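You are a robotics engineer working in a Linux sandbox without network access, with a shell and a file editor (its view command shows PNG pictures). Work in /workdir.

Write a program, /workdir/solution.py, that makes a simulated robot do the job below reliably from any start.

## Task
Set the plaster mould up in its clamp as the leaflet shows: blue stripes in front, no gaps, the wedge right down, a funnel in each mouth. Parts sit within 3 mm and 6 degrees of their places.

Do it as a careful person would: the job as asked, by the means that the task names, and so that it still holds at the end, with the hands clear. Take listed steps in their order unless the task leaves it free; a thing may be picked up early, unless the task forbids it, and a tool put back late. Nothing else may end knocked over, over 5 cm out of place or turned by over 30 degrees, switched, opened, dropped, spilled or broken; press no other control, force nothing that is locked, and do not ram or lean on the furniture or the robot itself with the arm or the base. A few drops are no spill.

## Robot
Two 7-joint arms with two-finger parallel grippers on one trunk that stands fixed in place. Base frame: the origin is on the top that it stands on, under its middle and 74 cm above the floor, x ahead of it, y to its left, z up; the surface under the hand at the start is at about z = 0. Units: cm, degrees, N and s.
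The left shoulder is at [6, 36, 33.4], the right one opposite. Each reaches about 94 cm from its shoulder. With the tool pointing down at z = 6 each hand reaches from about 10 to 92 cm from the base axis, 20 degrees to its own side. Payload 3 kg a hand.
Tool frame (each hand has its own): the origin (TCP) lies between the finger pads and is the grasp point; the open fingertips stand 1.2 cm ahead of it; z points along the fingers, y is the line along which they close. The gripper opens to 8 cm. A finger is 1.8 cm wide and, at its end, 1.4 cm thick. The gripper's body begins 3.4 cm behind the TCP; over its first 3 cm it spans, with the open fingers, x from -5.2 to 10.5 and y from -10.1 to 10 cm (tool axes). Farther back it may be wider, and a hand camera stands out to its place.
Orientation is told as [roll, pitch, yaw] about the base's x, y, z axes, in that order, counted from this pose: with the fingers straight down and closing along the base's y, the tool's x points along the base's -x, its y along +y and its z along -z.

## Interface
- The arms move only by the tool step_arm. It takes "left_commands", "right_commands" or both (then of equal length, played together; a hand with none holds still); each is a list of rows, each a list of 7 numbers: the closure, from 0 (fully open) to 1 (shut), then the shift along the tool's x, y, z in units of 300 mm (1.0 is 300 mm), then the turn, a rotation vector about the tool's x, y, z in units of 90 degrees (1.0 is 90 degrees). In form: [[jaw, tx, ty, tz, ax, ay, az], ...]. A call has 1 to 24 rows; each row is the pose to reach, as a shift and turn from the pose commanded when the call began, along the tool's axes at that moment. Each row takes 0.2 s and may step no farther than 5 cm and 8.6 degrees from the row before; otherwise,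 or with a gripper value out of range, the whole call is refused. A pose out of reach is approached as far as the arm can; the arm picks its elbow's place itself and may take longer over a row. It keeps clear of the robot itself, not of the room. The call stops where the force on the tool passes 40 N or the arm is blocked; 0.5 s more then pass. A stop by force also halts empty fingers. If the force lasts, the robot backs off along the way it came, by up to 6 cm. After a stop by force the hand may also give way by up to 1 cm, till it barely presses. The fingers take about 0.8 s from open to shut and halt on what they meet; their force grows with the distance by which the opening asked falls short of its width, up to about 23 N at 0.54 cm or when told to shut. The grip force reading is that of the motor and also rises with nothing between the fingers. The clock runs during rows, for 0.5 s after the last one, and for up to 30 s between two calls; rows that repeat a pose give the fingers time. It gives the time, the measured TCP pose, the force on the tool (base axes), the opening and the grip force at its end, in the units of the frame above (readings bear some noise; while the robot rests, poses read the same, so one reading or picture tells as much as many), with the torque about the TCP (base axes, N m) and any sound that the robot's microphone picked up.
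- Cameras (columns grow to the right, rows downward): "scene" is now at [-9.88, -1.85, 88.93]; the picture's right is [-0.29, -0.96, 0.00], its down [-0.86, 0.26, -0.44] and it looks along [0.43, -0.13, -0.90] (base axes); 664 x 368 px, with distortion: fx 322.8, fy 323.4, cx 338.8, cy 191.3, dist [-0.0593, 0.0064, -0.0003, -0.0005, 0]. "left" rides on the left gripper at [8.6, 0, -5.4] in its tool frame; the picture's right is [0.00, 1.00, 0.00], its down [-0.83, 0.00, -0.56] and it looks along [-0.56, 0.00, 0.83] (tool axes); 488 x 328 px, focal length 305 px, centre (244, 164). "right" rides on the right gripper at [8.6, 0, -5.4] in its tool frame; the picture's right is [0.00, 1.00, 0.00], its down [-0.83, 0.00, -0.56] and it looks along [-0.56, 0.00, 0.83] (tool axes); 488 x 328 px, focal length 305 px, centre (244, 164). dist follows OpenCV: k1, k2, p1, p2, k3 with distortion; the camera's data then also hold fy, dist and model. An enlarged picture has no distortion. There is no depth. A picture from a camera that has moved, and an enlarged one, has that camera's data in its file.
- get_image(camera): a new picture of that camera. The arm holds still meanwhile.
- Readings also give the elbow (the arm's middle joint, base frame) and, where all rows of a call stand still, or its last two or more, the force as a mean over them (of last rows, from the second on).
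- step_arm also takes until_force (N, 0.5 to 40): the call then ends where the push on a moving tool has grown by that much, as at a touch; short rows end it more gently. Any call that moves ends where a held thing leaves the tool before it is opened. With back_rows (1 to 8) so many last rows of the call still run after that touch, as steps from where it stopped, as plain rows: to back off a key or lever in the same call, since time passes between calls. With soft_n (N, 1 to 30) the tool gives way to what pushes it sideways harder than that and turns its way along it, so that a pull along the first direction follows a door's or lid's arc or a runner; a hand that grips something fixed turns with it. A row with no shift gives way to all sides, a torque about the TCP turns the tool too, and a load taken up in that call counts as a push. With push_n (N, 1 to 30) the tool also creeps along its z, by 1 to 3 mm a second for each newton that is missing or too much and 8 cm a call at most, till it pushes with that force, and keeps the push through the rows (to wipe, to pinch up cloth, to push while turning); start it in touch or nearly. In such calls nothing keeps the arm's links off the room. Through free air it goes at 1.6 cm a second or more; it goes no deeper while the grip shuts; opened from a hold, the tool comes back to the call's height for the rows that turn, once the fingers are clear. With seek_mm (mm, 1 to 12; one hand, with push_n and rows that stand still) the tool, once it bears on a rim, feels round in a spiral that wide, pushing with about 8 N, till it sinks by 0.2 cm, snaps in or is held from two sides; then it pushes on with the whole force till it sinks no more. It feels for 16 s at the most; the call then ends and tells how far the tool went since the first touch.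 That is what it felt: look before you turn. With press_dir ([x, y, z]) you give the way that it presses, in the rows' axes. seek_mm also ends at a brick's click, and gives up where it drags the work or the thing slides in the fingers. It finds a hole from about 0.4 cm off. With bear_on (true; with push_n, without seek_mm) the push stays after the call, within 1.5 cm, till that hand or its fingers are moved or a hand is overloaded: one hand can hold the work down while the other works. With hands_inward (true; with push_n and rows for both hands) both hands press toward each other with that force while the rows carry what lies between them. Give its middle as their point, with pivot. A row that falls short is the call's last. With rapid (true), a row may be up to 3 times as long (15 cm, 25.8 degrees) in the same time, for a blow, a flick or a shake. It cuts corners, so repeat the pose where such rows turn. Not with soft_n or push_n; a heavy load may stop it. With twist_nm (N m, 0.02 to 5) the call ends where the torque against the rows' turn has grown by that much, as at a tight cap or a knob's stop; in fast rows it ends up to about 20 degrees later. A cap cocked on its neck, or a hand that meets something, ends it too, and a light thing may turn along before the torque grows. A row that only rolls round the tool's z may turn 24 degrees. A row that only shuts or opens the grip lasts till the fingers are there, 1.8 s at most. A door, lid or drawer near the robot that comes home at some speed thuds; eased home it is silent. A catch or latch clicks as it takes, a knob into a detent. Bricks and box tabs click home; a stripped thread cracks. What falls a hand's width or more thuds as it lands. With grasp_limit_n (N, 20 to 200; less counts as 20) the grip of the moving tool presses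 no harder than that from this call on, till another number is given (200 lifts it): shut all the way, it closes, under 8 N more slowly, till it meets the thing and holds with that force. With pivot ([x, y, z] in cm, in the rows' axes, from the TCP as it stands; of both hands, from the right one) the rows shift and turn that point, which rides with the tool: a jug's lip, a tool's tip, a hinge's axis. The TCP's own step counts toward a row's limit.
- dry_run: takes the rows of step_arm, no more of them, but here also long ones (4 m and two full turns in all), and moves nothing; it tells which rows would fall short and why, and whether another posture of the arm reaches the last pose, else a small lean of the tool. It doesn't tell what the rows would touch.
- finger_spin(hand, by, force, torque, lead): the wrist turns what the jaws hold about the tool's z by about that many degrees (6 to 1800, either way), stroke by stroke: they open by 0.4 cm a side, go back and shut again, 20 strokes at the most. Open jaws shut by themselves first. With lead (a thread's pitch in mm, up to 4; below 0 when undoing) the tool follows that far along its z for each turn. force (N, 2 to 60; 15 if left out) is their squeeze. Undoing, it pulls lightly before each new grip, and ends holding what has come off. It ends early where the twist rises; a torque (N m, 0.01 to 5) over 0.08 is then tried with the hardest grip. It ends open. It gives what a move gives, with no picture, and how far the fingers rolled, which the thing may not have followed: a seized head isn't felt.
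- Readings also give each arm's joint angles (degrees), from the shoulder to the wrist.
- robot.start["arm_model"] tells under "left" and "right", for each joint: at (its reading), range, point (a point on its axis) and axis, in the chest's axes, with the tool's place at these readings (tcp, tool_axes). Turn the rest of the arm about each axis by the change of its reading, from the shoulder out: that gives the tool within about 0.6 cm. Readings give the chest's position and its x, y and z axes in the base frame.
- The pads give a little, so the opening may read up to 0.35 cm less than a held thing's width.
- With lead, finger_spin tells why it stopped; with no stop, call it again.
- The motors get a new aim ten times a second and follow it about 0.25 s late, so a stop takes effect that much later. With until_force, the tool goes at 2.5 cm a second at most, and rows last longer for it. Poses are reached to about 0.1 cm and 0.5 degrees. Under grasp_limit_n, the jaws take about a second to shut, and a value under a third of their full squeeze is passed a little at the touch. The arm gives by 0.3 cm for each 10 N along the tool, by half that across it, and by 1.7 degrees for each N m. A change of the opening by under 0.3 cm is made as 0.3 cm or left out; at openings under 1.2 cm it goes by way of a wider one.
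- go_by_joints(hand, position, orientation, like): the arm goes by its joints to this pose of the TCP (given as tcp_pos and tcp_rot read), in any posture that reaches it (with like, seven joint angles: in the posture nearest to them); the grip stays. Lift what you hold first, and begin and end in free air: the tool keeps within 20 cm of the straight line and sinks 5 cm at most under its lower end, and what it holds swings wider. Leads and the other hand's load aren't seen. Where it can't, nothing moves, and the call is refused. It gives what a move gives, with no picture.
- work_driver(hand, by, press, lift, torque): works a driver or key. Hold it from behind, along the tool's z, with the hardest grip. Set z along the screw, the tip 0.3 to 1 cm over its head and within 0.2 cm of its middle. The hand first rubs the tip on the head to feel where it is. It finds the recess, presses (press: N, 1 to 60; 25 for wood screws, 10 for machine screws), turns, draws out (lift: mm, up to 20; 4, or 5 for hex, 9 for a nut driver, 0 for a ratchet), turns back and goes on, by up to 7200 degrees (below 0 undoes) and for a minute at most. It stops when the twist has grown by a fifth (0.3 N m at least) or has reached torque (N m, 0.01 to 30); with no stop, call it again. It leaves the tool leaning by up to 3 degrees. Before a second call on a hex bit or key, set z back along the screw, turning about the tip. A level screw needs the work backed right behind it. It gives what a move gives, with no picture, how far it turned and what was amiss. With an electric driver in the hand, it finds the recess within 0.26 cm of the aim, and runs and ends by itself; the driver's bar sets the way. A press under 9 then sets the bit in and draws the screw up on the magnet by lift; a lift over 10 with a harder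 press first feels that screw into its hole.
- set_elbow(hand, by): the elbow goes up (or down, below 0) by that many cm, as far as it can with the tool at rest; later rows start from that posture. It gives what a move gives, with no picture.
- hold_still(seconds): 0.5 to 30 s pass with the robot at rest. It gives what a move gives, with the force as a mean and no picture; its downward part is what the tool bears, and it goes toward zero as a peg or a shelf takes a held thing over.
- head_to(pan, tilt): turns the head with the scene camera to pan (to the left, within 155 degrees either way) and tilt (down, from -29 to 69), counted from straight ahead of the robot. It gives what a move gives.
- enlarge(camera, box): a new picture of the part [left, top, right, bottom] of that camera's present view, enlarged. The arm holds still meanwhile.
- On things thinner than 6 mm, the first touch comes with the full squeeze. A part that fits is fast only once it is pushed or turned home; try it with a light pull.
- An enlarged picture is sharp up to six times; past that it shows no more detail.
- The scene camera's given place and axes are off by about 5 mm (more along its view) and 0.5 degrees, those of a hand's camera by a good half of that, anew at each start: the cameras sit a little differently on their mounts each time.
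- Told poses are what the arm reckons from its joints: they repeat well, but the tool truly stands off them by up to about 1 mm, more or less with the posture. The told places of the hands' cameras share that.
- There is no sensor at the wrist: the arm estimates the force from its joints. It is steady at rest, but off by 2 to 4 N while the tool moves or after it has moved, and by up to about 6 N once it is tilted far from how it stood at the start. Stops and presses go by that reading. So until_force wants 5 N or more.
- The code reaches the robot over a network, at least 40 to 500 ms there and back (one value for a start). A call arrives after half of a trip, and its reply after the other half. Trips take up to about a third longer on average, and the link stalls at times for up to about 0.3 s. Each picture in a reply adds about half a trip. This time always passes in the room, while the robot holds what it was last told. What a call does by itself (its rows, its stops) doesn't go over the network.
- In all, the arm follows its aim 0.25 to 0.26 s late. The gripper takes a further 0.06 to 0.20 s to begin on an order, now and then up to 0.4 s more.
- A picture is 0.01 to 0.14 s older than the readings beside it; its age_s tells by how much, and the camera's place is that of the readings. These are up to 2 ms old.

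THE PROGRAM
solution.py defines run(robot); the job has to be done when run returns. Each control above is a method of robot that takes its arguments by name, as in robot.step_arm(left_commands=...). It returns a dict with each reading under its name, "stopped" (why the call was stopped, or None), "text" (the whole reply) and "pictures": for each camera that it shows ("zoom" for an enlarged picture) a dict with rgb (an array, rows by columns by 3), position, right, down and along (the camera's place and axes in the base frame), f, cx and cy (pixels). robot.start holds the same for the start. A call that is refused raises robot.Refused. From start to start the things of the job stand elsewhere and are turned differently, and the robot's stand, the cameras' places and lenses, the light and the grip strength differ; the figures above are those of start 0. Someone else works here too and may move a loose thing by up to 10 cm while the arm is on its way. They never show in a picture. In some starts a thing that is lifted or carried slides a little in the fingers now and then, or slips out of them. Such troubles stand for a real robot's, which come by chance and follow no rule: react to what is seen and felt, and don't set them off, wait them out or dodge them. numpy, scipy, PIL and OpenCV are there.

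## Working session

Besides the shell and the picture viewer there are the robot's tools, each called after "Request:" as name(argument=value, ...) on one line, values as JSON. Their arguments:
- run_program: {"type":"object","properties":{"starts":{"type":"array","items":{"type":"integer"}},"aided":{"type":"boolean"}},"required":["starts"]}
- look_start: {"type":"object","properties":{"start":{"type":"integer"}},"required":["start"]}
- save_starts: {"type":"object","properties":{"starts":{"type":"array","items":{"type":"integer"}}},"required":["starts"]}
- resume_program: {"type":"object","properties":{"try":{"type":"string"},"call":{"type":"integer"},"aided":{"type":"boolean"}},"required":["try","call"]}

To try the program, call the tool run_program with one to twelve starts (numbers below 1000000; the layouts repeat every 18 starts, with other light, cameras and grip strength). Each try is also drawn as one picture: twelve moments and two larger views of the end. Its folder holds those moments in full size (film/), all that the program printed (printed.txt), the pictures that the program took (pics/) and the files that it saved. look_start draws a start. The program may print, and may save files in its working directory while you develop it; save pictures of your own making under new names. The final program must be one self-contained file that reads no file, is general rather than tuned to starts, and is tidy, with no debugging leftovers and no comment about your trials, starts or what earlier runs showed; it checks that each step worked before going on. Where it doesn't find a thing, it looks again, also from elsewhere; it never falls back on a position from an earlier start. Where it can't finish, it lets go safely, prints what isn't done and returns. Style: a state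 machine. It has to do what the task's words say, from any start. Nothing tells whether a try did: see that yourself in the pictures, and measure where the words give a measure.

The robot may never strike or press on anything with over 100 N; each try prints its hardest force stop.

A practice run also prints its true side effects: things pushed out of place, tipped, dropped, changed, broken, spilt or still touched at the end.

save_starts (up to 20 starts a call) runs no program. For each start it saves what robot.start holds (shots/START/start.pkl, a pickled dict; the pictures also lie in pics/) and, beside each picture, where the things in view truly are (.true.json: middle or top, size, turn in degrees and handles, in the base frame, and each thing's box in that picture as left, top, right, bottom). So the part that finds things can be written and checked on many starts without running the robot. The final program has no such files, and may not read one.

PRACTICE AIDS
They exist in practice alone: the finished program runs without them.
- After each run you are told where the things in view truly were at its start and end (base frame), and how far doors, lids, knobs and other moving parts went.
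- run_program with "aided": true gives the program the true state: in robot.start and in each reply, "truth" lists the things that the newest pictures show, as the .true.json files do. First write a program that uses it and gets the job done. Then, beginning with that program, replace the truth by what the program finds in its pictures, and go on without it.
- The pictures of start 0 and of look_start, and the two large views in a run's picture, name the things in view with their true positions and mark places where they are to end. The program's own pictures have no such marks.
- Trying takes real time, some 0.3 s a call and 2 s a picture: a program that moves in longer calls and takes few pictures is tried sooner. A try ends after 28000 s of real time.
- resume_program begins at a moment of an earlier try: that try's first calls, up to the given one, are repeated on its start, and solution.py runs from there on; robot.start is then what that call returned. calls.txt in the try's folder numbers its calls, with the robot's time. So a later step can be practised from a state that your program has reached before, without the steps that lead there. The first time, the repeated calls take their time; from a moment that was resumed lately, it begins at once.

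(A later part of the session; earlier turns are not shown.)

```bash
cd /workdir && cat src/65_bench.py
```

```text
# ---------------------------------------------------------------- the leaflet's steps and what stands on the table

@dataclass(eq=False)
class Step:
    """How one part goes into the clamp."""
    kind: Kind
    place: np.ndarray                  # in the clamp's frame
    lead: float = 0.8                  # it comes down this far to the right of its place,
    slant: float = 0.15                # and this much farther for each cm of height
    play: float = 0.45                 # how far above its aim it may come to a stop


MOULD = 2 * END + 3 * MIDDLE
STEPS = [
    Step(KEYED_END, frame((END / 2, 0, FLOOR))),
    *(Step(MIDDLE_PIECE, frame((END + (i + 0.5) * MIDDLE, 0, FLOOR))) for i in range(3)),
    Step(SOCKETED_END, frame((MOULD - END / 2, 0, FLOOR))),
    Step(BLOCK, frame((MOULD + PAD / 2, 0, FLOOR)), slant=0.05),
    Step(WEDGE, frame((MOULD + PAD, 0, FLOOR)), lead=0.05, slant=0.06, play=2.0),
    *(Step(FUNNEL, frame((END + i * MIDDLE, 0, FLOOR + HEIGHT - FUNNEL_SPOUT[-1][1])), lead=0.0, slant=0.0) for i in range(4)),
]
# The ways up in which a part may be put aside to be taken anew, with their costs.
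RESTS = {
    **{kind: ((EZ, 0), (EX, 12), (-EX, 12), (EY, 14), (-EY, 14), (-EZ, 24)) for kind in MOULD_KINDS},
    BLOCK: ((EZ, 0), (EY, 12), (EX, 14)),
    WEDGE: ((-WEDGE_SLANT, 0), (EX, 0), (EY, 12), (-EY, 12), (-EZ, 24)),
    FUNNEL: ((EZ, 0), (FUNNEL_SIDE, 2), ((1, 0, -0.25), 12), (-EZ, 24)),
}
FAIR = 12  # a transfer that costs less is not worth a search for a detour
CLEARLY, FAINT = 0.55, 0.45  # how well pictures must agree with a find
TABLE_TOP, CHANNEL = (-5, 150, -150, 150, -5, 0), Boxes.spanning((0, MOULD + PAD + 1.5, -2.7, 2.7, FLOOR, 20))
CLUTTER = Thing(plain_kind("unknown things", "", [brick(-5, 75, -150, 150, 0, 11.5)], spacing=50), frame())


def family(kind):
    """The two mould ends cannot be told apart from afar."""
    return KEYED_END if kind in ENDS else kind


def turns_lacking(kind, pose):
    """How many quarter turns a thing lacks to be upright."""
    return round(min(angle_of(EZ, (pose @ symmetry)[:3, 2]) for symmetry in symmetries(kind)) / 90)


class Bench:
    """What is known to stand on the table."""

    def __init__(self, rig):
        self.body = [Thing(MAST, frame()), *(hand.base for hand in rig.hands)]
        self.clamp, self.surveyed = None, False
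        self.props, self.loose, self.done, self.dismissed = [], [], [], []

    def placed(self, step):
        return Thing(step.kind, self.clamp.pose @ step.place)

    def assembly(self):
        return [self.clamp, *map(self.placed, self.done)] if self.clamp else []

    def things(self, but=None):
        return [thing for thing in self.body + self.assembly() + self.props + self.loose if thing is not but]

    def steps_left(self):
        return [step for step in STEPS if step not in self.done]

    def missing(self):
        needed = Counter(family(step.kind) for step in self.steps_left())
        return list((needed - Counter(family(thing.kind) for thing in self.loose)).elements())

    def area(self):
        return np.array([TABLE[0], self.clamp.centre[1] + np.array([-55, 55])])

    def fences(self):
        """The spans of the wall and of the neighbouring workplaces."""
        if not self.clamp:
            return []
        x, y, _ = self.clamp.centre
        return [(x + 33, 150, -150, 150, 0, 150), (-5, 150, y + 60, 200, 0, 20), (-5, 150, -200, y - 60, 0, 20)]

    def planner(self, hand, but=None, other_angles=None):
        """A planner that keeps off the table, the fences and all things but one."""
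        things, limits = self.things(but) + [CLUTTER] * (not self.surveyed), Boxes.spanning(TABLE_TOP, *self.fences())
        return Planner(hand, hand.other.aside if other_angles is None else other_angles, things, limits)

    def intruders(self, step):
        """The loose things in or on the clamp, first the one nearest to the step's place."""
        channel = CHANNEL.at(self.clamp.pose)
        inside = [thing for thing in self.loose if thing.kind.boxes.gap(thing.pose, channel)[0] < 0]
        return sorted(inside, key=lambda thing: np.linalg.norm(thing.centre - self.placed(step).centre))

    def doubt(self, step):
        """Count the step's part as loose again, so that it is examined."""
        self.done.remove(step)
        self.loose.append(self.placed(step))

    def dismiss(self, thing):
        self.loose.remove(thing)
        self.dismissed.append(thing)

    def credit(self, thing):
        """How far to trust a find: less each time that a close look has not borne out the same."""
        return 0.75 ** sum(np.abs(thing.extent - other.extent).max() < 1 for other in self.dismissed)

    def take_stock(self, views):
        """Forget what the pictures no longer show, and add the missing things that they show clearly."""
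        for things in (self.props, self.loose):
            things[:] = [thing for thing in things if agreement(thing, views, self.things(but=thing)) > 0.5]
        for step in self.steps_left()[:1]:
            if family(step.kind) in self.missing():
                self.loose += self.fallen_in(step, views)
        for things, kinds, bar in ((self.props, [LEAFLET], FAINT), (self.loose, self.missing(), CLEARLY), (self.props, [STAND], FAINT)):
            wanted = [kind for kind in kinds if all(prop.kind is not kind for prop in self.props)]
            things += discover(views, wanted, self.area(), self.things(), bar, self.credit)

    def hunt(self, views):
        """Add the missing things that lie askew or are only faintly seen."""
        for kind in self.missing():
            self.loose += tumbled(views, kind, self.area(), self.things(), self.credit)
        self.loose += discover(views, self.missing(), self.area(), self.things(), FAINT, self.credit)

    def fallen_in(self, step, views):
        """The step's part, if it stands in the clamp or with one foot on a rail, at or next to its place."""
        cover = self.things()
        twists = [(x, y, z, roll, 0, 0) for x in (0, 1, 2) for y, z, roll in ((0, 0, 0), (0, 0.8, 0), (1.6, 0.6, 11), (-1.6, 0.6, -11))]
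        starts = [Thing(step.kind, self.placed(step).pose @ twisted(twist)) for twist in twists]
        fits = [fit(start, views, cover, ANY_WAY) for start in starts]
        score, best = max(((agreement(thing, views, cover), thing) for thing in fits), key=lambda pair: pair[0])
        return [best] if score > 0.6 and not overlap(best, self.loose) else []

    def refine(self, views, but):
        """Correct the places of the things that close pictures show well."""
        for thing in self.props + self.loose:
            cover = self.things(but=thing)
            if thing is not but and thing.kind is not LEAFLET and any(view.shows(thing.centre) for view in views):
                better = fit(thing, views, cover)
                if agreement(better, views, cover, enough=1.0) > 0.7:
                    thing.pose = better.pose

    def align_assembly(self, views):
        """Correct the clamp's place, with all that is in it, to how the pictures show it."""
        cover = self.body + self.props + self.loose
        motion = alignment(self.assembly(), views, cover, NUDGED, (0.4, 0.25, 0.15))
        self.clamp.pose = shifted(self.clamp.pose, apply(motion, self.clamp.centre) - self.clamp.centre)

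    def amiss(self, views):
        """The steps whose parts the pictures show out of place; in the closed mould only the stripe marks a piece."""
        self.align_assembly(views)
        parts = self.assembly()

        def sound(part):
            cover = [thing for thing in self.body + self.props + parts if thing is not part]
            if part.kind in MOULD_KINDS:
                return sum(stripe_shows(part, view, cover) for view in views) >= 0
            return sits_well(part, views, cover, 0.5)

        return [step for step, part in zip(self.done, parts[1:]) if not sound(part)]

    def free_spots(self, thing, hand, count=5):
        """Frames on the table, with costs, at which the hand could put the thing aside."""
        x, y, _ = self.clamp.centre
        spots = np.stack(np.meshgrid(np.arange(12, x + 8, 2), np.arange(y - 32, y + 33, 2), [0.0]), -1).reshape(-1, 3)
        room = Boxes.joined(other.boxes for other in self.things(but=thing)).gap_to_points(spots + EZ)
        reach = np.linalg.norm(spots[:, :2] - hand.chain.shoulder[:2], axis=1)
        costs = np.maximum(0, 12 - room) / 2 + np.maximum(0, np.abs(reach - 52) - 14) / 3 + np.maximum(0, 22 - spots[:, 0]) / 3
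        chosen = []
        for i in np.argsort(costs):
            if room[i] > thing.kind.shape.radius + 0.5 and all(np.linalg.norm(spots[i] - spots[j]) > 8 for j in chosen):
                chosen.append(i)
        return [(frame(spots[i], turn(EZ, yaw)), costs[i]) for i in chosen[:count] for yaw in range(0, 360, 45)]

    def to_place(self, hand, thing, step, held=None):
        """A transfer of the thing into the clamp, or None; held is the grasp if the hand has the thing already."""
        goal, lead = self.placed(step).pose, step.lead * self.clamp.pose[:3, 0]
        transfer = None if hand.eye.blind else self.planner(hand, but=thing).transfer(thing, [(goal, 0)], lead, held)
        return transfer and replace(transfer, final=True)

    def to_rest(self, hands, thing, turns=range(3), held=None):
        """Transfers that put the thing aside in different ways, lacking one of these numbers of turns, the easiest first."""
        def transfers(planner, rests):
            while rests and (plan := planner.transfer(thing, rests, np.zeros(3), held)):
                yield plan
                rests = [(pose, cost) for pose, cost in rests if distance(pose, plan.goal) > 7 or all(
                    angle_between(pose @ symmetry, plan.goal) > 60 for symmetry in symmetries(thing.kind))]

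        lies = [(resting(thing.kind, up), cost) for up, cost in RESTS[thing.kind]]
        sites = [(self.planner(hand, but=thing), self.free_spots(thing, hand)) for hand in hands]
        ways = [transfers(planner, [(spot @ lie, cost + more) for spot, cost in spots])
                for planner, spots in sites for lie, more in lies if turns_lacking(thing.kind, lie) in turns]
        return heapq.merge(*ways, key=lambda move: move.cost)

    def shoves(self, hand, thing):
        """Transfers that push a hemmed-in thing along the table, first those that win most room on the shortest way."""
        planner, corners = self.planner(hand, but=thing), apply(thing.pose, thing.kind.shape.corners)
        others = Boxes.joined([Boxes.spanning(*self.fences()), *(other.boxes for other in self.things(but=thing))])
        own_yaw = angle_about(EZ, EX, thing.pose[:3, np.abs(thing.pose[2, :3]).argmin()])
        yaws = np.r_[own_yaw + np.arange(0, 360, 90), heading(self.clamp.pose) + np.arange(0, 360, 45)]
        strokes = np.concatenate([length * turn(EZ, yaws) @ EX for length in (4, 8, 13, 20)])
        costs = np.linalg.norm(strokes, axis=1) / 4 + np.maximum(0, 12 - others.gap_to_points(thing.centre + strokes))
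        for i in np.argsort(costs, kind="stable"):
            stroke, way = strokes[i], unit(strokes[i])
            gaps = thing.kind.boxes.gap(shifted(thing.pose, np.linspace(0, 1, 12)[:, None] * stroke), others)
            if gaps.min() > min(gaps[0], 1.0) - 0.4:
                back = (thing.centre + ((corners - thing.centre) @ way).min() * way) * (1, 1, 0)
                points = [back - off * way + z * EZ for z in (0.7, 2.7, 4.2) for off in (1.6, 3.1) if z < corners[:, 2].max() - 0.7]
                stances = (stance for point in points for stance in planner.pushes(point, yaws, stroke + way, thing))
                for pose, posture in itertools.islice(stances, 1):
                    yield Transfer(hand, thing, inverse(thing.pose) @ pose, goal=shifted(thing.pose, stroke),
                                   above_thing=posture, cost=costs[i])

    def onward(self, move, step, regrip):
        """The way on for a thing that is held otherwise than planned: to its goal, or else aside to be taken anew."""
        hand, thing = move.hand, move.thing
        held = Grasps(*(np.array([value]) for value in (move.grasp, move.width, move.opening, 0.0)))
        if move.final:
            same = None if regrip else self.to_place(hand, thing, step, held)
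        else:
            same = self.planner(hand, but=thing).transfer(thing, [(move.goal, 0)], np.zeros(3), held)
        return same or next(self.to_rest([hand], thing, held=held), None)

    def plan(self, hands, things, step):
        """The next transfer for the step: one of the things into the clamp, or else a move that brings this nearer."""
        def direct():
            return cheapest(self.to_place(hand, thing, step) for thing in things for hand in hands)

        def asides(things, changes, count):
            """The easiest ways to put one of the things aside so that the turns that it lacks change by one of these."""
            ways = (self.to_rest(hands, thing, np.add(turns_lacking(thing.kind, thing.pose), changes)) for thing in things)
            return itertools.islice(heapq.merge(*ways, key=lambda move: move.cost), count)

        def advances():
            return direct() or next(asides(things, [-1], 1), None)

        def takeable():
            return advances() or not movable and next(asides(things, [0], 1), None)

        def helps(move, test=advances):
            now, move.thing.pose = move.thing.pose, move.goal
            helpful = test()
            move.thing.pose = now
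            return helpful

        def hinder(*others):
            loose, self.loose = self.loose, [thing for thing in self.loose if thing not in others]
            freed, self.loose = takeable(), loose
            return freed

        def shoves(things):
            found = (move for thing in things for hand in hands for move in itertools.islice(self.shoves(hand, thing), 10))
            return sorted(found, key=lambda move: move.cost)

        for intruder in self.intruders(step)[:1]:
            if intruder not in things:
                return next(self.to_rest(hands, intruder), None) or cheapest(shoves([intruder]))
            things = [intruder]
        found = direct()
        if found and found.cost < FAIR:
            return found
        movable, ways = list(asides(things, [-1, 0, 1], 8 * len(things))), [(found.cost, found)] if found else []
        for move in movable:
            if sequel := helps(move, direct):
                ways.append((move.cost / 2 + sequel.cost + 2, move))
                if sequel.cost < FAIR:
                    break
        if ways:
            return min(ways, key=lambda way: way[0])[1]
        if turnings := list(asides(things, [-1], 8)):
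            return next(filter(helps, turnings), turnings[0])
        sites = np.array([thing.centre for thing in (*things, self.placed(step))])
        gaps = {other: other.boxes.gap_to_points(sites).min() for other in self.loose if other not in things}
        near = sorted((other for other in gaps if gaps[other] < 13), key=gaps.get)
        for move in filter(helps, list(asides(things, [0], 24))):
            return move
        for other in itertools.chain(filter(hinder, near), near) if near and hinder(*near) else ():
            moves = itertools.islice(self.to_rest(hands, other), 8)
            if clearings := [move for move in moves if all(distance(move.goal, thing.pose) > 11 for thing in (other, *things))]:
                return next(filter(helps, clearings), clearings[0])
        if movable:
            return movable[0]
        pushes = shoves(things)
        return next((move for move in pushes if helps(move, takeable)), cheapest(pushes))
```

```bash
cd /workdir && cat src/60_planning.py
```

```text
# ---------------------------------------------------------------- planning

HOVER, SLIDE, SAFE_GAP, TIGHT_GAP, STEEPEST = 9.0, 1.5, 1.5, 0.3, 62
UPWARD = np.array([0, 2, 5, HOVER])[:, None] * EZ
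CARRYING_HEIGHTS, COMFORT = (3.2, 5.3, 8, 11, 12.5, 15, 18), 20


def awkwardness(poses):
    """Cost of tool poses by how far the fingers lean and their closing line slopes; infinite where it is too far."""
    lean = np.degrees(np.arccos(np.clip(-poses[..., 2, 2], -1, 1)))
    slope = np.degrees(np.arcsin(np.clip(np.abs(poses[..., 2, 1]), 0, 1)))
    return np.where((lean < STEEPEST) & (slope < 40), (lean / 30) ** 2 + (slope / 8) ** 2, np.inf)


@dataclass
class Grasps:
    """Ways to hold a thing: tool poses in its frame, its width there, how far the jaws open for it and how poor each is."""
    poses: np.ndarray
    widths: np.ndarray
    openings: np.ndarray
    costs: np.ndarray


def grasps_of(kind, *families):
    """Each family is a closing axis, a width, the play of the open jaws and grasp points with their costs.

    It costs more if the hand's camera then sees the thing end-on and cannot tell how it turns in the jaws.
    """
    rows = []
    for axis, width, play, points in families:
        for sign, angle in itertools.product((1, -1), range(0, 360, 5)):
            z = turn(unit(axis), angle) @ unit(np.cross(axis, np.cross(axis, EZ)))
            rotation = np.transpose([np.cross(sign * unit(axis), z), sign * unit(axis), z])
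            rows += [(frame(point, rotation), width, min(FULLY_OPEN, width + play), cost) for *point, cost in points]
    poses, widths, openings, costs = map(np.array, zip(*rows))
    across_sight = unit(np.cross(kind.shape.centre - (poses @ HAND_CAMERA)[:, :3, 3], poses[:, :3, 1]))
    end_on = np.maximum(0, 0.5 - np.ptp(across_sight @ kind.shape.corners.T, axis=1) / (2 * kind.shape.radius))
    free = hand_boxes(FULLY_OPEN).gap(poses, kind.boxes) > 0.65
    return Grasps(poses[free], widths[free], openings[free], (costs + 25 * end_on)[free])


def slab_grasps(kind, thickness, height):
    sides = [(0, 0)] + [(sign * x, x) for x in (0.5, 1.0) for sign in (-1, 1)]
    levels = ((height - 2.1, 0.0), (height - 1.5, 0.3), (height - 0.9, 1.0), (height - 0.2, 2.5),
              (height / 2, 0.0), (2.1, 0.0), (1.2, 0.5))
    return grasps_of(kind, (EY, WIDTH, 2.0, [(x, 0, z, cost + 4 * off / thickness) for x, off in sides for z, cost in levels]),
                     (EX, thickness, 2.0, [(0, y, z, cost + 2) for y in (-1.9, 1.9) for z, cost in levels]))


GRASPS = {
    KEYED_END: slab_grasps(KEYED_END, END, HEIGHT), SOCKETED_END: slab_grasps(SOCKETED_END, END, HEIGHT),
    MIDDLE_PIECE: slab_grasps(MIDDLE_PIECE, MIDDLE, HEIGHT), BLOCK: slab_grasps(BLOCK, PAD, 7.0),
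    WEDGE: grasps_of(WEDGE, (EY, 4.4, 1.6, [((1.56 + z / 8) * (0.5 + share), 0, z, abs(z - 8.4) / 3 + 2 * abs(share))
                                            for share in (-0.4, -0.2, 0, 0.2, 0.4) for z in (1.4, 3.0, 4.7, 6.5, 8.4, 9.3, 10.1)]),
                     (EX + WEDGE_SLANT, 2.5, 2.4, [(0.78 + z / 16, y, z, 2 + abs(y)) for y in (-1, 0, 1) for z in (5.8, 9.7)])),
    FUNNEL: grasps_of(FUNNEL, *((turn(EZ, yaw) @ EY, 3.5, 1.2, [(0, 0, z, cost) for z, cost in ((3.2, 0), (3.7, 0.4), (4.2, 2), (2.1, 4))])
                                for yaw in range(0, 180, 10))),
}


@dataclass
class Transfer:
    """How a hand takes a thing to a goal pose, or with no width pushes it there, and its postures above both."""
    hand: Hand
    thing: Thing
    grasp: np.ndarray = None
    width: float = 0.0
    opening: float = 0.0
    goal: np.ndarray = None
    above_thing: np.ndarray = None
    above_goal: np.ndarray = None
    cost: float = 0.0
    final: bool = False


def cheapest(transfers, good_enough=2.5):
    best = None
    for transfer in filter(None, transfers):
        best = transfer if best is None or transfer.cost < best.cost else best
        if best.cost < good_enough:
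            break
    return best


class Planner:
    """Finds grasps, postures and ways for one hand among the things as they stand."""

    def __init__(self, hand, other_angles, things, limits):
        self.hand, self.chain, self.estimates = hand, hand.chain, {}
        self.other_arm = arm_balls(hand.other.chain, other_angles) + (0, 0, 0, 2 * SAFE_GAP)
        self.on_table = Boxes.joined(thing.boxes for thing in things)
        surroundings = [limits, hand_boxes(FULLY_OPEN).at(hand.other.chain.tool_pose(other_angles))]
        self.for_hand = Boxes.joined(surroundings + [thing.boxes.grown(2.5 * (thing.kind is ARM_BASE)) for thing in things])
        self.for_arm = Boxes.joined(surroundings + [thing.boxes for thing in things if thing is not hand.base])

    def hand_gap(self, poses, boxes):
        to_other_arm = boxes.gap_to_points(apply(inverse(poses), self.other_arm[:, :3])) - self.other_arm[:, 3]
        return np.minimum(boxes.gap(poses, self.for_hand), to_other_arm.min(-1))

    def arm_gap(self, angles):
        balls = arm_balls(self.chain, angles)
        shoulder, wrist = balls[..., :4, :], balls[..., -3:, :]
        to_itself = np.minimum(ball_gap(wrist, shoulder), gap_to_balls(self.hand.base.boxes, wrist)) - SAFE_GAP
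        return np.min([gap_to_balls(self.for_arm, balls), ball_gap(balls, self.other_arm), to_itself], 0)

    def crowding(self, poses, openings, shifts):
        """Cost of tool poses by the room that the hand has there and at the shifts from there; infinite with too little."""
        gaps = np.zeros(len(poses))
        for opening in np.unique(openings):
            chosen = openings == opening
            gaps[chosen] = np.min([self.hand_gap(shifted(poses[chosen], shift), hand_boxes(opening)) for shift in shifts], 0)
        return np.where(gaps > TIGHT_GAP, 2 * np.maximum(0, SAFE_GAP - gaps) ** 2, np.inf)

    def strain(self, angles):
        """How awkward postures are: twisted out of the arm's plane, stretched, folded, or near the ends of the joints."""
        near_end, elbow = np.maximum(0, COMFORT - self.chain.slack(angles)) / 8, angles[..., 3]
        extreme = np.maximum(0, 62 - elbow) / 10 + np.maximum(0, elbow - 162) / 2.5
        return (angles[..., 2] / 60) ** 2 + (angles[..., 4] / 70) ** 2 + extreme ** 2 + (near_end ** 2).sum(-1)

    def follow(self, angles, *goals):
        """The posture in which the arm would end if its tool went straight to the goals in turn, or None."""
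        starts, postures = [self.chain.tool_pose(angles), *goals], [angles]
        for pose in (pose for start, goal in zip(starts, goals) for pose in way_between(start, goal, 5)):
            postures.append(self.chain.steered(postures[-1], pose))
            if postures[-1] is None or np.abs(postures[-1] - postures[-2]).max() > 25:
                return None
        postures = np.array(postures[1:])
        return postures[-1] if self.chain.slack(postures).min() > 3 and self.arm_gap(postures).min() > 0 else None

    def above(self, pose, height=HOVER):
        """The cost and the posture of the easiest way to be above the pose and go straight down to it."""
        if self.hand.shuns(pose) or self.hand.shuns(raised(pose, height)):
            return np.inf, None
        options = self.chain.postures(pose)
        options = options[self.chain.slack(options).min(1) > 3]
        gaps = self.arm_gap(options) if len(options) else np.zeros(0)
        options, gaps = options[gaps > 0.5], gaps[gaps > 0.5]
        costs = self.strain(options) + np.abs(options - self.hand.angles).max(1, initial=0) / 150 + np.maximum(0, 4 - gaps) / 2
        for i in np.argsort(costs)[:12:4]:
            upper = self.follow(options[i], raised(pose, height))
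            if upper is not None:
                return (costs[i] + self.strain(upper)) / 2 + np.maximum(0, 4 - self.arm_gap(upper)), upper
        return np.inf, None

    def estimate(self, pose):
        """The cost of being above the pose, taken from a pose next to it where that is known."""
        key = (*np.rint(pose[:3, 3] / 3), *np.rint(pose[:3, 1:3].ravel() * 8))
        if key not in self.estimates:
            self.estimates[key] = self.above(pose)[0]
        return self.estimates[key]

    def transfer(self, thing, goals, lead, held=None):
        """The best way to take the thing to one of the goals (pose, cost), coming down a lead beside it, or None."""
        grasps = held or GRASPS[thing.kind]
        picks = thing.pose @ grasps.poses
        pick_costs = np.zeros(len(picks)) if held else grasps.costs + awkwardness(picks)
        usable = np.flatnonzero(np.isfinite(pick_costs))
        if not held:
            pick_costs[usable] += self.crowding(picks[usable], grasps.openings[usable], UPWARD)
        goals = [(pose @ symmetry, cost) for pose, cost in goals for symmetry in symmetries(thing.kind)]
        poses, goal_costs = map(np.array, zip(*goals))
        leaning = frame(rotation=poses[:, None, :3, :3] @ grasps.poses[usable, :3, :3])
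        totals = goal_costs[:, None] + pick_costs[usable] + awkwardness(leaning)
        order = np.argsort(totals, axis=None)[:min(4000, np.isfinite(totals).sum())]
        goal_of, grasp_of, totals = order // len(usable), usable[order % len(usable)], totals.ravel()[order]
        places = poses[goal_of] @ grasps.poses[grasp_of]
        totals += self.crowding(places, grasps.openings[grasp_of], [0 * lead, *(UPWARD + lead)])
        totals += self.crowding(places, grasps.widths[grasp_of], [0 * lead, lead]) / 2
        best, bound = None, np.inf
        for n in np.argsort(totals)[:np.isfinite(totals).sum()]:
            i, place = grasp_of[n], shifted(places[n], lead)
            rough = totals[n] + (0 if held or totals[n] >= bound else self.estimate(picks[i]))
            if rough < bound and rough + self.estimate(place) < bound:
                (pick_cost, start), (place_cost, end) = (0, None) if held else self.above(picks[i]), self.above(place, HOVER + SLIDE)
                if totals[n] + pick_cost + place_cost < bound:
                    bound = totals[n] + pick_cost + place_cost
                    best = Transfer(self.hand, thing, grasps.poses[i], grasps.widths[i], grasps.openings[i],
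                                    poses[goal_of[n]], start, end, bound)
        return best

    def path(self, start, end):
        return start + np.linspace(0, 1, 3 + int(np.abs(end - start).max() / 2.5))[:, None] * (end - start)

    def route(self, goal, boxes):
        """Postures through which the arm swings to the goal without touching anything, or None."""
        start = self.hand.angles
        ends = np.array([start, goal])
        hand_margin = min(SAFE_GAP, self.hand_gap(self.chain.tool_pose(ends), boxes).min() - 0.2)
        arm_margin = min(SAFE_GAP, self.arm_gap(ends).min() - 0.2)

        def free(a, b):
            path = self.path(a, b)
            return (not self.hand.balks_at(path) and self.arm_gap(path).min() > arm_margin
                    and self.hand_gap(self.chain.tool_pose(path), boxes).min() > hand_margin)

        for stops in itertools.chain([[start, goal]], self.detours(start, goal), self.wanderings(start, goal, free)):
            if all(free(a, b) for a, b in zip(stops, stops[1:])):
                return [leg for a, b in zip(stops, stops[1:]) for leg in self.legs(a, b)]
        return None

    def detours(self, start, goal):
        """Ways that lead up, across and down again, the shortest first."""
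        def stations(angles, other):
            pose, towards = self.chain.tool_pose(np.array([angles, other]))
            higher = [self.follow(angles, raised(pose, height)) for height in (7, 16)]
            ways = [[]] + [[posture] for posture in higher]
            if higher[0] is not None:
                across = (towards - pose)[:3, 3] * (1, 1, 0)
                ways += [[higher[0], self.follow(higher[0], shifted(pose, 7 * EZ + share * across))] for share in (0.5, 1)]
            aloft = np.array([np.clip(self.chain.bearing(pose[:3, 3]), -90, 50), -15, 0, 115, 0, 80, angles[6]])
            return [way for way in ways + [[higher[0], aloft], [aloft]]
                    if not any(stop is None or self.hand.shuns(self.chain.tool_pose(stop)) for stop in way)]

        def length(stops):
            highest = self.chain.tool_pose(np.array(stops))[:, 2, 3].max()
            return sum(np.abs(b - a).max() + 15 for a, b in zip(stops, stops[1:])) + 5 * highest

        ways = itertools.product(stations(start, goal), stations(goal, start))
        yield from sorted(([start, *up, *down[::-1], goal] for up, down in ways), key=length)

    def wanderings(self, start, goal, free):
        """Ways found by growing random trees of postures from both ends until they meet."""
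        dice, trees = np.random.default_rng(len(self.hand.refused)), ([[start]], [[goal]])
        low, high = self.chain.limits.T + [[10], [-10]]

        def nearest(tree, posture):
            return min(tree, key=lambda way: np.abs(way[-1] - posture).sum())

        for side in (0, 1) * 300:
            aim = np.clip(dice.dirichlet([0.7] * 3) @ [start, goal, ASIDE] + dice.normal(0, 20, 7), low, high)
            way = nearest(trees[side], aim)
            stop = way[-1] + (aim - way[-1]) * min(1, 20 / np.abs(aim - way[-1]).max())
            if free(way[-1], stop):
                trees[side].append(way + [stop])
                rest = nearest(trees[1 - side], stop)
                if free(stop, rest[-1]):
                    stops = (way + [stop] + rest[::-1])[::1 - 2 * side]
                    for i in range(len(stops) - 2, 0, -1):
                        if free(stops[i - 1], stops[i + 1]):
                            del stops[i]
                    yield stops

    def low_way(self, move, goal, boxes):
        """Poses that carry a thing to above the goal low over the table, and round other things if they can; or None."""
        start, shares = self.hand.pose, np.linspace(0, 1, 40)[:, None]
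        turning = frame(rotation=self.chain.tool_pose(self.hand.angles + shares * (move.above_goal - self.hand.angles))[:, :3, :3])
        corners = apply(turning @ inverse(move.grasp), move.thing.kind.shape.corners)
        bends = np.random.default_rng(0).normal(0, 1, (40, 2, 3)) * np.linspace(0, 14, 40)[:, None, None]
        lines = start[:3, 3] + shares * (goal - start)[:3, 3] + np.sin(np.pi * shares * (1, 2)) @ bends
        lines[..., 2] = -corners[..., 2].min(1)
        poses, heights = shifted(turning, lines), np.full(lines.shape[:2], np.inf)
        margin = min(SAFE_GAP, self.hand_gap(raised(np.array([start, goal]), HOVER), boxes).min() - 0.2)
        for height in CARRYING_HEIGHTS:
            blocked = np.isinf(heights)
            heights[blocked] = np.where(self.hand_gap(raised(poses[blocked], height), boxes) > margin, height, np.inf)
        heights = maximum_filter1d(heights, 3)
        room = self.on_table.gap_to_points(lines + corners.mean(1)) - move.thing.kind.shape.radius
        risks = (heights + 10 * np.clip(1 - room / 3, 0, 1)) * (0.3 + np.linalg.norm(np.gradient(lines, axis=1), axis=2))
        for i in np.argsort(risks.sum(1))[:min(6, np.isfinite(heights).all(1).sum())]:
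            stops = shifted(poses[i], heights[i, :, None] * EZ)
            way = np.concatenate([way_between(a, b, 2.5) for a, b in zip([start, *stops], stops)])
            if self.hand_gap(stops, boxes).min() > margin and self.follow(self.hand.angles, *stops, goal) is not None:
                return way
        return None

    def legs(self, start, end):
        """A swing cut into parts on which the tool keeps near the straight line, as the robot asks."""
        points = self.chain.tool_pose(self.path(start, end))[:, :3, 3]
        line = np.linspace(points[0], points[-1], len(points))
        if np.linalg.norm(points - line, axis=1).max() < 12 and points[:, 2].min() > line[:, 2].min() - 3:
            return [end]
        return self.legs(start, (start + end) / 2) + self.legs((start + end) / 2, end)

    def stances(self, poses, costs, height):
        """Of the tool poses, those that the hand can come down to from the height, each with its posture there, the best first."""
        ways = [(cost + strain, pose, posture) for pose, cost in zip(poses, costs) if np.isfinite(cost)
                for strain, posture in [self.above(pose, height)] if posture is not None]
        return [way[1:] for way in sorted(ways, key=lambda way: way[0])]

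    def viewpoints(self, target, sights):
        """Postures that aim the hand's camera at the target from the sights (bearing, elevation, range, cost), the best first."""
        bearing, elevation, reach, costs = np.transpose(sights)
        level = turn(EZ, bearing) @ EX
        along = -(np.cos(np.radians(elevation))[:, None] * level + np.sin(np.radians(elevation))[:, None] * EZ)
        right = np.cross(level, EZ)
        cameras = frame(target - reach[:, None] * along, np.stack([right, np.cross(along, right), along], -1))
        poses = cameras @ inverse(HAND_CAMERA)
        free = self.hand_gap(poses, hand_boxes(FULLY_OPEN)) > SAFE_GAP + 0.5
        return [posture for _, posture in self.stances(poses, np.where(free, costs, np.inf), 0)]

    def pushes(self, point, yaws, stroke=np.zeros(3), beside=None):
        """Poses and postures that put the shut fingertips at a point beside a thing, with room for a stroke, the best first."""
        rotations = [turn(EZ, yaw) @ turn(EY, lean) @ TOOL_DOWN for yaw in yaws for lean in (0, -18, 18, -35, 35)]
        poses = frame(point, rotations) @ frame(-FINGERTIP * EZ)
        if beside:
            poses = poses[np.min([hand_boxes(0).gap(shifted(poses, up), beside.boxes) for up in UPWARD], 0) > TIGHT_GAP]
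        shifts = np.concatenate([share * stroke + UPWARD for share in (0, 0.5, 1)])
        return self.stances(poses, 3 * awkwardness(poses) + self.crowding(poses, np.zeros(len(poses)), shifts), HOVER)
```

```bash
cd /workdir && cat src/10_geometry.py src/20_kinematics.py src/30_shapes.py src/35_parts.py
```

```text
import heapq
import itertools
from collections import Counter
from contextlib import suppress
from dataclasses import dataclass, field, replace

import cv2
import numpy as np
from scipy.ndimage import maximum_filter1d
from scipy.optimize import least_squares
from scipy.spatial import ConvexHull
from scipy.spatial.transform import Rotation

EX, EY, EZ = np.eye(3)
HANDS = ("left", "right")
TOOL_DOWN = np.diag([-1.0, 1.0, -1.0])


# ---------------------------------------------------------------- geometry (cm, degrees)

def unit(v):
    v = np.asarray(v, float)
    return v / np.maximum(np.linalg.norm(v, axis=-1, keepdims=True), 1e-12)


def turn(axis, degrees):
    """Rotation matrix about a unit axis, or a stack of them for an array of angles."""
    a = np.radians(np.asarray(degrees, float))[..., None, None]
    k = np.cross(np.eye(3), axis)
    return np.eye(3) + np.sin(a) * k + (1 - np.cos(a)) * (k @ k)


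def rotation_vector(matrix):
    return Rotation.from_matrix(matrix).as_rotvec(degrees=True)


def rotation_matrix(vector):
    return Rotation.from_rotvec(vector, degrees=True).as_matrix()


def frame(position=(0, 0, 0), rotation=np.eye(3)):
    position, rotation = np.asarray(position, float), np.asarray(rotation, float)
    out = np.zeros(np.broadcast_shapes(position.shape[:-1], rotation.shape[:-2]) + (4, 4))
    out[..., :3, :3], out[..., :3, 3], out[..., 3, 3] = rotation, position, 1
    return out


def frame_of_axes(position, axes):
    return frame(position, Rotation.from_matrix(np.transpose(axes)).as_matrix())


def inverse(pose):
    back = np.swapaxes(pose[..., :3, :3], -1, -2)
    return frame(-(back @ pose[..., :3, 3:])[..., 0], back)


def apply(pose, points):
    return np.asarray(points, float) @ np.swapaxes(pose[..., :3, :3], -1, -2) + (
        pose[:3, 3] if pose.ndim == 2 else pose[..., None, :3, 3])


def shifted(pose, shift):
    return frame(shift) @ pose


def raised(pose, height):
    return shifted(pose, (0, 0, height))


def heading(pose):
    return np.degrees(np.arctan2(pose[1, 0], pose[0, 0]))


def on_table(x, y, yaw):
    return frame((x, y, 0), turn(EZ, yaw))


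def distance(a, b):
    return np.linalg.norm(a[:3, 3] - b[:3, 3])


def angle_between(a, b):
    return np.linalg.norm(rotation_vector(a[:3, :3].T @ b[:3, :3]))


def angle_of(u, v):
    return np.degrees(np.arccos(np.clip(np.dot(unit(u), unit(v)), -1, 1)))


def angle_about(axis, u, v):
    """Signed angle that turns u towards v about the axis."""
    along = (u @ axis) * (v @ axis)
    return np.degrees(np.arctan2(np.cross(u, v) @ axis, (u * v).sum(-1) - along))


def way_between(a, b, stride):
    """Poses on the straight way from a to b, no more than a stride and 6 degrees apart."""
    spin = rotation_vector(a[:3, :3].T @ b[:3, :3])
    count = int(max(distance(a, b) / stride, np.linalg.norm(spin) / 6)) + 1
    shares = np.arange(1, count + 1)[:, None] / count
    return frame(a[:3, 3] + shares * (b[:3, 3] - a[:3, 3]), a[:3, :3] @ rotation_matrix(shares * spin))


class Boxes:
    """Oriented boxes, each a pose and three half sizes."""

    def __init__(self, poses, halves):
        self.poses = np.asarray(poses, float).reshape(-1, 4, 4)
        self.halves = np.asarray(halves, float).reshape(-1, 3)

    @staticmethod
    def spanning(*spans):
        spans = np.array(spans, float).reshape(-1, 3, 2)
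        return Boxes(frame(spans.mean(2)), (spans[..., 1] - spans[..., 0]) / 2)

    @staticmethod
    def joined(groups):
        groups = list(groups)
        return Boxes(np.concatenate([g.poses for g in groups]), np.concatenate([g.halves for g in groups]))

    def at(self, pose):
        return Boxes(pose @ self.poses, self.halves)

    def grown(self, by):
        return Boxes(self.poses, self.halves + by)

    def gap_to_points(self, points):
        """Distance from each point to the nearest box."""
        outside = np.maximum(np.abs(apply(inverse(self.poses), points.reshape(-1, 3))) - self.halves[:, None], 0)
        return np.sqrt((outside ** 2 @ np.ones(3)).min(0)).reshape(points.shape[:-1])

    def gap(self, poses, other, enough=2.1):
        """For each pose of these boxes, a lower bound of their distance to the other boxes."""
        mine = np.reshape(poses, (-1, 1, 4, 4)) @ self.poses
        centres, reach = mine[..., :3, 3], (np.abs(mine[..., :3, :3]) @ self.halves[..., None])[..., 0] + enough
        middles, theirs = other.poses[:, :3, 3], (np.abs(other.poses[:, :3, :3]) @ other.halves[..., None])[..., 0]
        near = np.flatnonzero(((middles + theirs > (centres - reach).min((0, 1), initial=np.inf))
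                               & (middles - theirs < (centres + reach).max((0, 1), initial=-np.inf))).all(1))
        n, i, j = np.nonzero(np.logical_and.reduce([
            np.abs(centres[..., k, None] - middles[near, k]) < reach[..., k, None] + theirs[near, k] for k in range(3)]))
        j = near[j]
        a, b = np.swapaxes(mine[n, i, :3, :3], 1, 2), np.swapaxes(other.poses[j, :3, :3], 1, 2)
        axes = np.concatenate([a, b, unit(np.cross(a[:, :, None], b[:, None]).reshape(-1, 9, 3) + 1e-9)], 1)
        spans = np.concatenate([a * self.halves[i, :, None], b * other.halves[j, :, None]], 1)
        free = np.abs(axes @ (centres[n, i] - middles[j])[..., None]) - np.abs(axes @ np.swapaxes(spans, 1, 2)) @ np.ones((6, 1))
        out = np.full(len(mine), float(enough))
        np.minimum.at(out, n, free[..., 0].max(1, initial=-np.inf))
        return out
# ---------------------------------------------------------------- arm kinematics

def two_turns(outer, inner, start, end):
    """Both pairs of angles, about two square axes, that take start to end (nan where there is none)."""
    a, b = end @ outer, start @ inner
    rest = (start * start).sum(-1) - a * a - b * b
    side = np.sqrt(np.where(rest >= 0, rest, np.nan))[..., None] * np.cross(outer, inner)
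    middle = a[..., None] * outer + b[..., None] * inner + np.stack([side, -side])
    return angle_about(outer, middle, end), angle_about(inner, start, middle)


class Chain:
    """The joints of one arm, as they lie when all of them read zero."""

    def __init__(self, model, chest):
        self.limits = np.array(model["range"], float)
        self.axes = unit(np.array(model["axis"]) @ chest[:3, :3].T)
        self.points = apply(chest, model["point"])
        straight = self.links(-np.array(model["at"]))
        self.tool = straight[6] @ chest @ frame_of_axes(model["tcp"], model["tool_axes"])
        self.axes = np.einsum("nij,nj->ni", straight[:, :3, :3], self.axes)
        self.points = apply(straight, self.points[:, None])[:, 0]
        self.shoulder, self.wrist = self.points[0], self.points[4]

    def joint(self, i, angle):
        rotation = turn(self.axes[i], angle)
        return frame(self.points[i] - rotation @ self.points[i], rotation)

    def links(self, angles):
        out = [self.joint(0, angles[..., 0])]
        for i in range(1, 7):
            out.append(out[-1] @ self.joint(i, angles[..., i]))
        return np.stack(out, -3)

    def tool_pose(self, angles):
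        return self.links(angles)[..., 6, :, :] @ self.tool

    def postures(self, pose, step=3.0):
        """All joint angles within the limits that give the pose, with the last joint in steps."""
        q7 = np.arange(self.limits[6, 0] + 1, self.limits[6, 1], step)
        body = pose @ inverse(self.tool) @ self.joint(6, -q7)
        span = np.linalg.norm(apply(body, self.wrist[None])[:, 0] - self.shoulder, axis=-1)
        fore, upper = self.wrist - self.points[3], self.shoulder - self.points[3]
        cosine = (fore @ fore + upper @ upper - span ** 2) / (2 * np.linalg.norm(fore) * np.linalg.norm(upper))
        bend = np.degrees(np.arccos(np.where(np.abs(cosine) <= 1, cosine, np.nan)))
        q4 = angle_about(self.axes[3], fore, upper) % 360 - bend
        q5, q6 = two_turns(self.axes[4], self.axes[5],
                           apply(inverse(body), self.shoulder[None])[:, 0] - self.wrist,
                           apply(self.joint(3, -q4), self.shoulder[None])[:, 0] - self.wrist)
        lower = turn(self.axes[3], q4) @ turn(self.axes[4], q5) @ turn(self.axes[5], q6)
        ball = body[:, :3, :3] @ np.swapaxes(lower, -1, -2)
        upper_axis = ball @ self.axes[2]
        q1, q2 = two_turns(self.axes[0], self.axes[1], np.broadcast_to(self.axes[2], upper_axis.shape), upper_axis)
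        rolled = np.swapaxes(turn(self.axes[0], q1) @ turn(self.axes[1], q2), -1, -2) @ ball
        q3 = angle_about(self.axes[2], self.axes[1], rolled @ self.axes[1])
        angles = np.stack(np.broadcast_arrays(q1, q2, q3, q4, q5, q6, q7), -1).reshape(-1, 7)
        angles = (angles - self.limits[:, 0]) % 360 + self.limits[:, 0]
        return angles[(angles <= self.limits[:, 1]).all(1)]

    def steered(self, angles, pose):
        """The posture next to the given one that gives the pose, sparing joints near their ends; or None."""
        for _ in range(6):
            links = self.links(angles)
            tool = links[6] @ self.tool
            error = np.r_[(pose - tool)[:3, 3], rotation_vector(pose[:3, :3] @ tool[:3, :3].T)]
            if np.abs(error).max() < 0.1:
                return angles
            axes = np.einsum("nij,nj->ni", links[:, :3, :3], self.axes)
            levers = tool[:3, 3] - apply(links, self.points[:, None])[:, 0]
            jacobian = np.c_[np.radians(np.cross(axes, levers)), axes].T
            spared = np.clip(self.slack(angles) / 20, 0.1, 1)[:, None] * jacobian.T
            angles = angles + spared @ np.linalg.solve(jacobian @ spared + 1e-3 * np.eye(6), error)
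        return None

    def bearing(self, point):
        """The angle of the first joint at which the arm faces the point."""
        return np.sign(self.axes[0, 2]) * angle_about(EZ, EX, point - self.shoulder)

    def slack(self, angles):
        return np.minimum(angles - self.limits[:, 0], self.limits[:, 1] - angles)
# ---------------------------------------------------------------- shapes

def brick(x0, x1, y0, y1, z0, z1):
    return np.array(list(itertools.product((x0, x1), (y0, y1), (z0, z1))), float)


def prism(profile, half_width):
    return np.array([(x, y, z) for x, z in profile for y in (-half_width, half_width)], float)


def arc(radius, z, x=0.0, start=0, end=360):
    a = np.radians(np.arange(start, end + 1, 15))
    return np.stack([x + radius * np.cos(a), radius * np.sin(a), np.full(len(a), z)], 1)


def lathe(*profile):
    return np.vstack([arc(radius, z)[:-1] for radius, z in profile])


def bounds(points):
    return np.stack([points.min(0), points.max(0)], 1)


class Shape:
    """A body of convex solids as a camera sees it: points along its edges and points on its skin."""

    def __init__(self, solids, lines=(), hollow=lambda points: np.zeros(len(points), bool), spacing=0.3):
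        hulls = [ConvexHull(solid) for solid in solids]
        self.planes = [np.unique(hull.equations.round(5), axis=0) for hull in hulls]
        self.corners = np.vstack(solids)
        self.centre = bounds(self.corners).mean(1)
        self.radius = np.linalg.norm(self.corners - self.centre, axis=1).max()
        edges = self.sample([edge for hull in hulls for edge in self.edges_of(hull)], spacing)
        points, normals = edges[:, 0], edges[:, 2:]
        first, second = (self.contains(points + 0.05 * unit(normals[:, i] - normals[:, 1 - i])) for i in (0, 1))
        outside = self.contains(points + 0.05 * unit(normals.sum(1)))
        drawn = [(a, b, normal, normal) for line, normal in lines for a, b in zip(line, line[1:])]
        marks = self.sample(drawn, spacing)
        edges = np.concatenate([edges[~(outside | first | second | hollow(points))], marks])
        self.points, self.tangents, self.normals = edges[:, 0], edges[:, 1], edges[:, 2:]
        self.drawn = np.arange(len(edges)) >= len(edges) - len(marks)
        self.sharp = self.drawn | ((self.normals[:, 0] * self.normals[:, 1]).sum(1) < 0.85)
        skin, facing = self.scatter(hulls)
        keep = ~self.contains(skin + 0.02 * facing) & ~hollow(skin)
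        self.skin, self.skin_normals = skin[keep], facing[keep]

    @staticmethod
    def edges_of(hull):
        for i, neighbours in enumerate(hull.neighbors):
            for j in neighbours[neighbours > i]:
                if hull.equations[i, :3] @ hull.equations[j, :3] < 0.9999:
                    a, b = hull.points[np.intersect1d(hull.simplices[i], hull.simplices[j])]
                    yield a, b, hull.equations[i, :3], hull.equations[j, :3]

    @staticmethod
    def sample(edges, spacing):
        rows = []
        for a, b, *normals in edges:
            count = max(1, round(np.linalg.norm(b - a) / spacing))
            rows += [(a + (b - a) * (i + 0.5) / count, unit(b - a), *normals) for i in range(count)]
        return np.array(rows).reshape(-1, 4, 3)

    @staticmethod
    def scatter(hulls, count=600):
        triangles = np.concatenate([hull.points[hull.simplices] for hull in hulls])
        normals = np.concatenate([hull.equations[:, :3] for hull in hulls])
        areas = np.linalg.norm(np.cross(triangles[:, 1] - triangles[:, 0], triangles[:, 2] - triangles[:, 0]), axis=1)
        dice = np.random.default_rng(0)
        chosen = dice.choice(len(areas), count, p=areas / areas.sum())
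        return np.einsum("ni,nij->nj", dice.dirichlet([1.5] * 3, count), triangles[chosen]), normals[chosen]

    def contains(self, points):
        return np.any([(points @ p[:, :3].T + p[:, 3]).max(1) < 1e-3 for p in self.planes], axis=0)

    def hides(self, points, eye):
        """Whether the body lies between each point and the eye."""
        rays = eye - points
        near = np.linalg.norm(np.cross(self.centre - points, unit(rays)), axis=1) < self.radius
        hidden = np.zeros(len(points), bool)
        for planes in self.planes if near.any() else ():
            height = points[near] @ planes[:, :3].T + planes[:, 3] + 0.02
            slope = rays[near] @ planes[:, :3].T + 1e-9
            enters = np.where(slope < 0, -height / slope, 0).max(1, initial=0)
            hidden[near] |= enters < np.where(slope > 0, -height / slope, 1).min(1, initial=1)
        return hidden
# ---------------------------------------------------------------- the things of the job
# Their frames follow the leaflet: x runs from the plain post to the slanted one, y to the back, z up.

WIDTH, HEIGHT, FLOOR = 5.6, 7.8, 1.2
END, MIDDLE, PAD = 3.0, 4.2, 2.0
MOUTH, STRIPE, ROUNDING = 0.85, 4.45, 0.045
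CAVITY = ((MOUTH, HEIGHT), (MOUTH, 5.8), (1.5, 3.3), (1.5, 2.9), (0.9, 1.2))
WEDGE_PROFILE = ((0, 0), (1.56, 0), (2.85, 10.4), (0, 10.4))
FUNNEL_SPOUT, FUNNEL_BOWL = ((0.55, 0), (0.75, 0.35), (0.75, 1.3)), ((1.15, 1.3), (1.75, 2.6), (1.75, 4.0))


@dataclass(eq=False)
class Kind:
    name: str
    colour: str
    shape: Shape
    boxes: Boxes


@dataclass(eq=False)
class Thing:
    kind: Kind
    pose: np.ndarray

    @property
    def centre(self):
        return apply(self.pose, self.kind.shape.centre)

    @property
    def boxes(self):
        return self.kind.boxes.at(self.pose)

    @property
    def extent(self):
        return bounds(apply(self.pose, self.kind.shape.corners))


def plain_kind(name, colour, solids, **details):
    return Kind(name, colour, Shape(solids, **details), Boxes.spanning(*map(bounds, solids)))


def mould_kind(name, thickness, open_sides):
    lines = []
    for side in open_sides:
        outline = [(y, z) for y, z in CAVITY] + [(-y, z) for y, z in CAVITY[::-1]]
        lines += [(np.array([(side * thickness / 2, y, z) for y, z in outline]), side * EX),
                  (arc(MOUTH, HEIGHT, side * thickness / 2, 90 * side, 90 * side + 180), EZ)]

    def hollow(points):
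        radii, heights = np.array(CAVITY[::-1]).T
        radius = np.interp(points[:, 2], heights, radii, left=0)
        return np.any([np.hypot(points[:, 0] - side * thickness / 2, points[:, 1]) < radius for side in open_sides], 0)

    body = brick(-thickness / 2, thickness / 2, -WIDTH / 2, WIDTH / 2, 0, HEIGHT)
    return plain_kind(name, "cream", [body], lines=lines, hollow=hollow)


def column(radius, z0, z1):
    """Boxes that fill an upright cylinder."""
    slab = Boxes.spanning((-0.98 * radius, 0.98 * radius, -0.38 * radius, 0.38 * radius, z0, z1))
    return Boxes.joined(slab.at(on_table(0, 0, yaw)) for yaw in range(0, 180, 45))


def funnel_kind():
    shape = Shape([lathe(*FUNNEL_SPOUT), lathe(*FUNNEL_BOWL)], lines=[(arc(1.57, 4.0), EZ)])
    return Kind("funnel", "yellow", shape, Boxes.joined([Boxes.spanning((-0.6, 0.6, -0.6, 0.6, 0, 1.5)), column(1.75, 1.5, 4.0)]))


def clamp_kind():
    rail = prism(((2.88, FLOOR), (3.6, FLOOR), (3.6, 2.0), (3.1, 2.0), (2.88, 1.65)), 11.15)[:, [1, 0, 2]] + 11.17 * EX
    slanted_post = prism(((22.35, FLOOR), (23.0, 6.6), (23.33, 7.2), (25.35, 7.2), (25.35, FLOOR)), 3.35)
    return plain_kind("clamp", "slate", [
        brick(-2, 25.35, -4, 4, 0, FLOOR), rail, rail * (1, -1, 1), brick(-2, 0, -3.35, 3.35, FLOOR, 7.7),
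        slanted_post, brick(-4.1, -2, -2, 2, 0, 0.45), brick(25.35, 27.5, -2, 2, 0, 0.45)], spacing=0.5)


def leaflet_kind():
    lean = frame((0, 0, 0.75), turn(EX, -30))
    sheet = apply(lean, brick(-21, 21, 0, 0.1, 0, 29.7))
    return Kind("leaflet", "paper", Shape([sheet], spacing=1.0), Boxes.spanning((-21, 21, 0, 15, 0, 29.7)).at(lean))


KEYED_END = mould_kind("keyed mould end", END, [1])
MIDDLE_PIECE = mould_kind("middle mould piece", MIDDLE, [1, -1])
SOCKETED_END = mould_kind("socketed mould end", END, [-1])
BLOCK = plain_kind("pressure block", "brown", [
    brick(*np.array([-PAD / 2, PAD / 2, -WIDTH / 2, WIDTH / 2, 0, 7.0]) + ROUNDING * np.tile([1, -1], 3))])
WEDGE = plain_kind("wedge", "red", [prism(WEDGE_PROFILE, 2.2)])
FUNNEL = funnel_kind()
CLAMP = clamp_kind()
STAND = plain_kind("funnel stand", "wood", [brick(-11.77, 11.77, -2.8, 2.8, 0, 2.2)], spacing=0.5)
LEAFLET = leaflet_kind()

ENDS, MOULD_KINDS = (KEYED_END, SOCKETED_END), (KEYED_END, MIDDLE_PIECE, SOCKETED_END)


def about(point, axis, degrees):
    """A turn about the axis through the point, or a stack of them."""
    return frame(point) @ frame(rotation=turn(unit(axis), degrees)) @ frame(np.negative(point))


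def flips(kind):
    return np.array([frame()] + [about(kind.shape.centre, axis, 180) for axis in np.eye(3)])


def symmetries(kind):
    """The turns, in its own frame, after which a thing is as good as before."""
    return about((0, 0, 0), EZ, np.arange(0, 360, 15)) if kind is FUNNEL else flips(kind) if kind is BLOCK else frame()[None]


def lookalikes(thing):
    """The thing itself and whatever could be mistaken for it at the same place."""
    if thing.kind is WEDGE:
        tip, top = np.mean(WEDGE_PROFILE[:2], 0), np.mean(WEDGE_PROFILE[2:], 0)
        return [thing, Thing(WEDGE, thing.pose @ about((tip[0], 0, 0), (top[0] - tip[0], 0, top[1]), 180))]
    if thing.kind in MOULD_KINDS:
        return [Thing(kind, thing.pose @ flip) for kind in (ENDS if thing.kind in ENDS else [thing.kind]) for flip in flips(kind)]
    return [thing]
```

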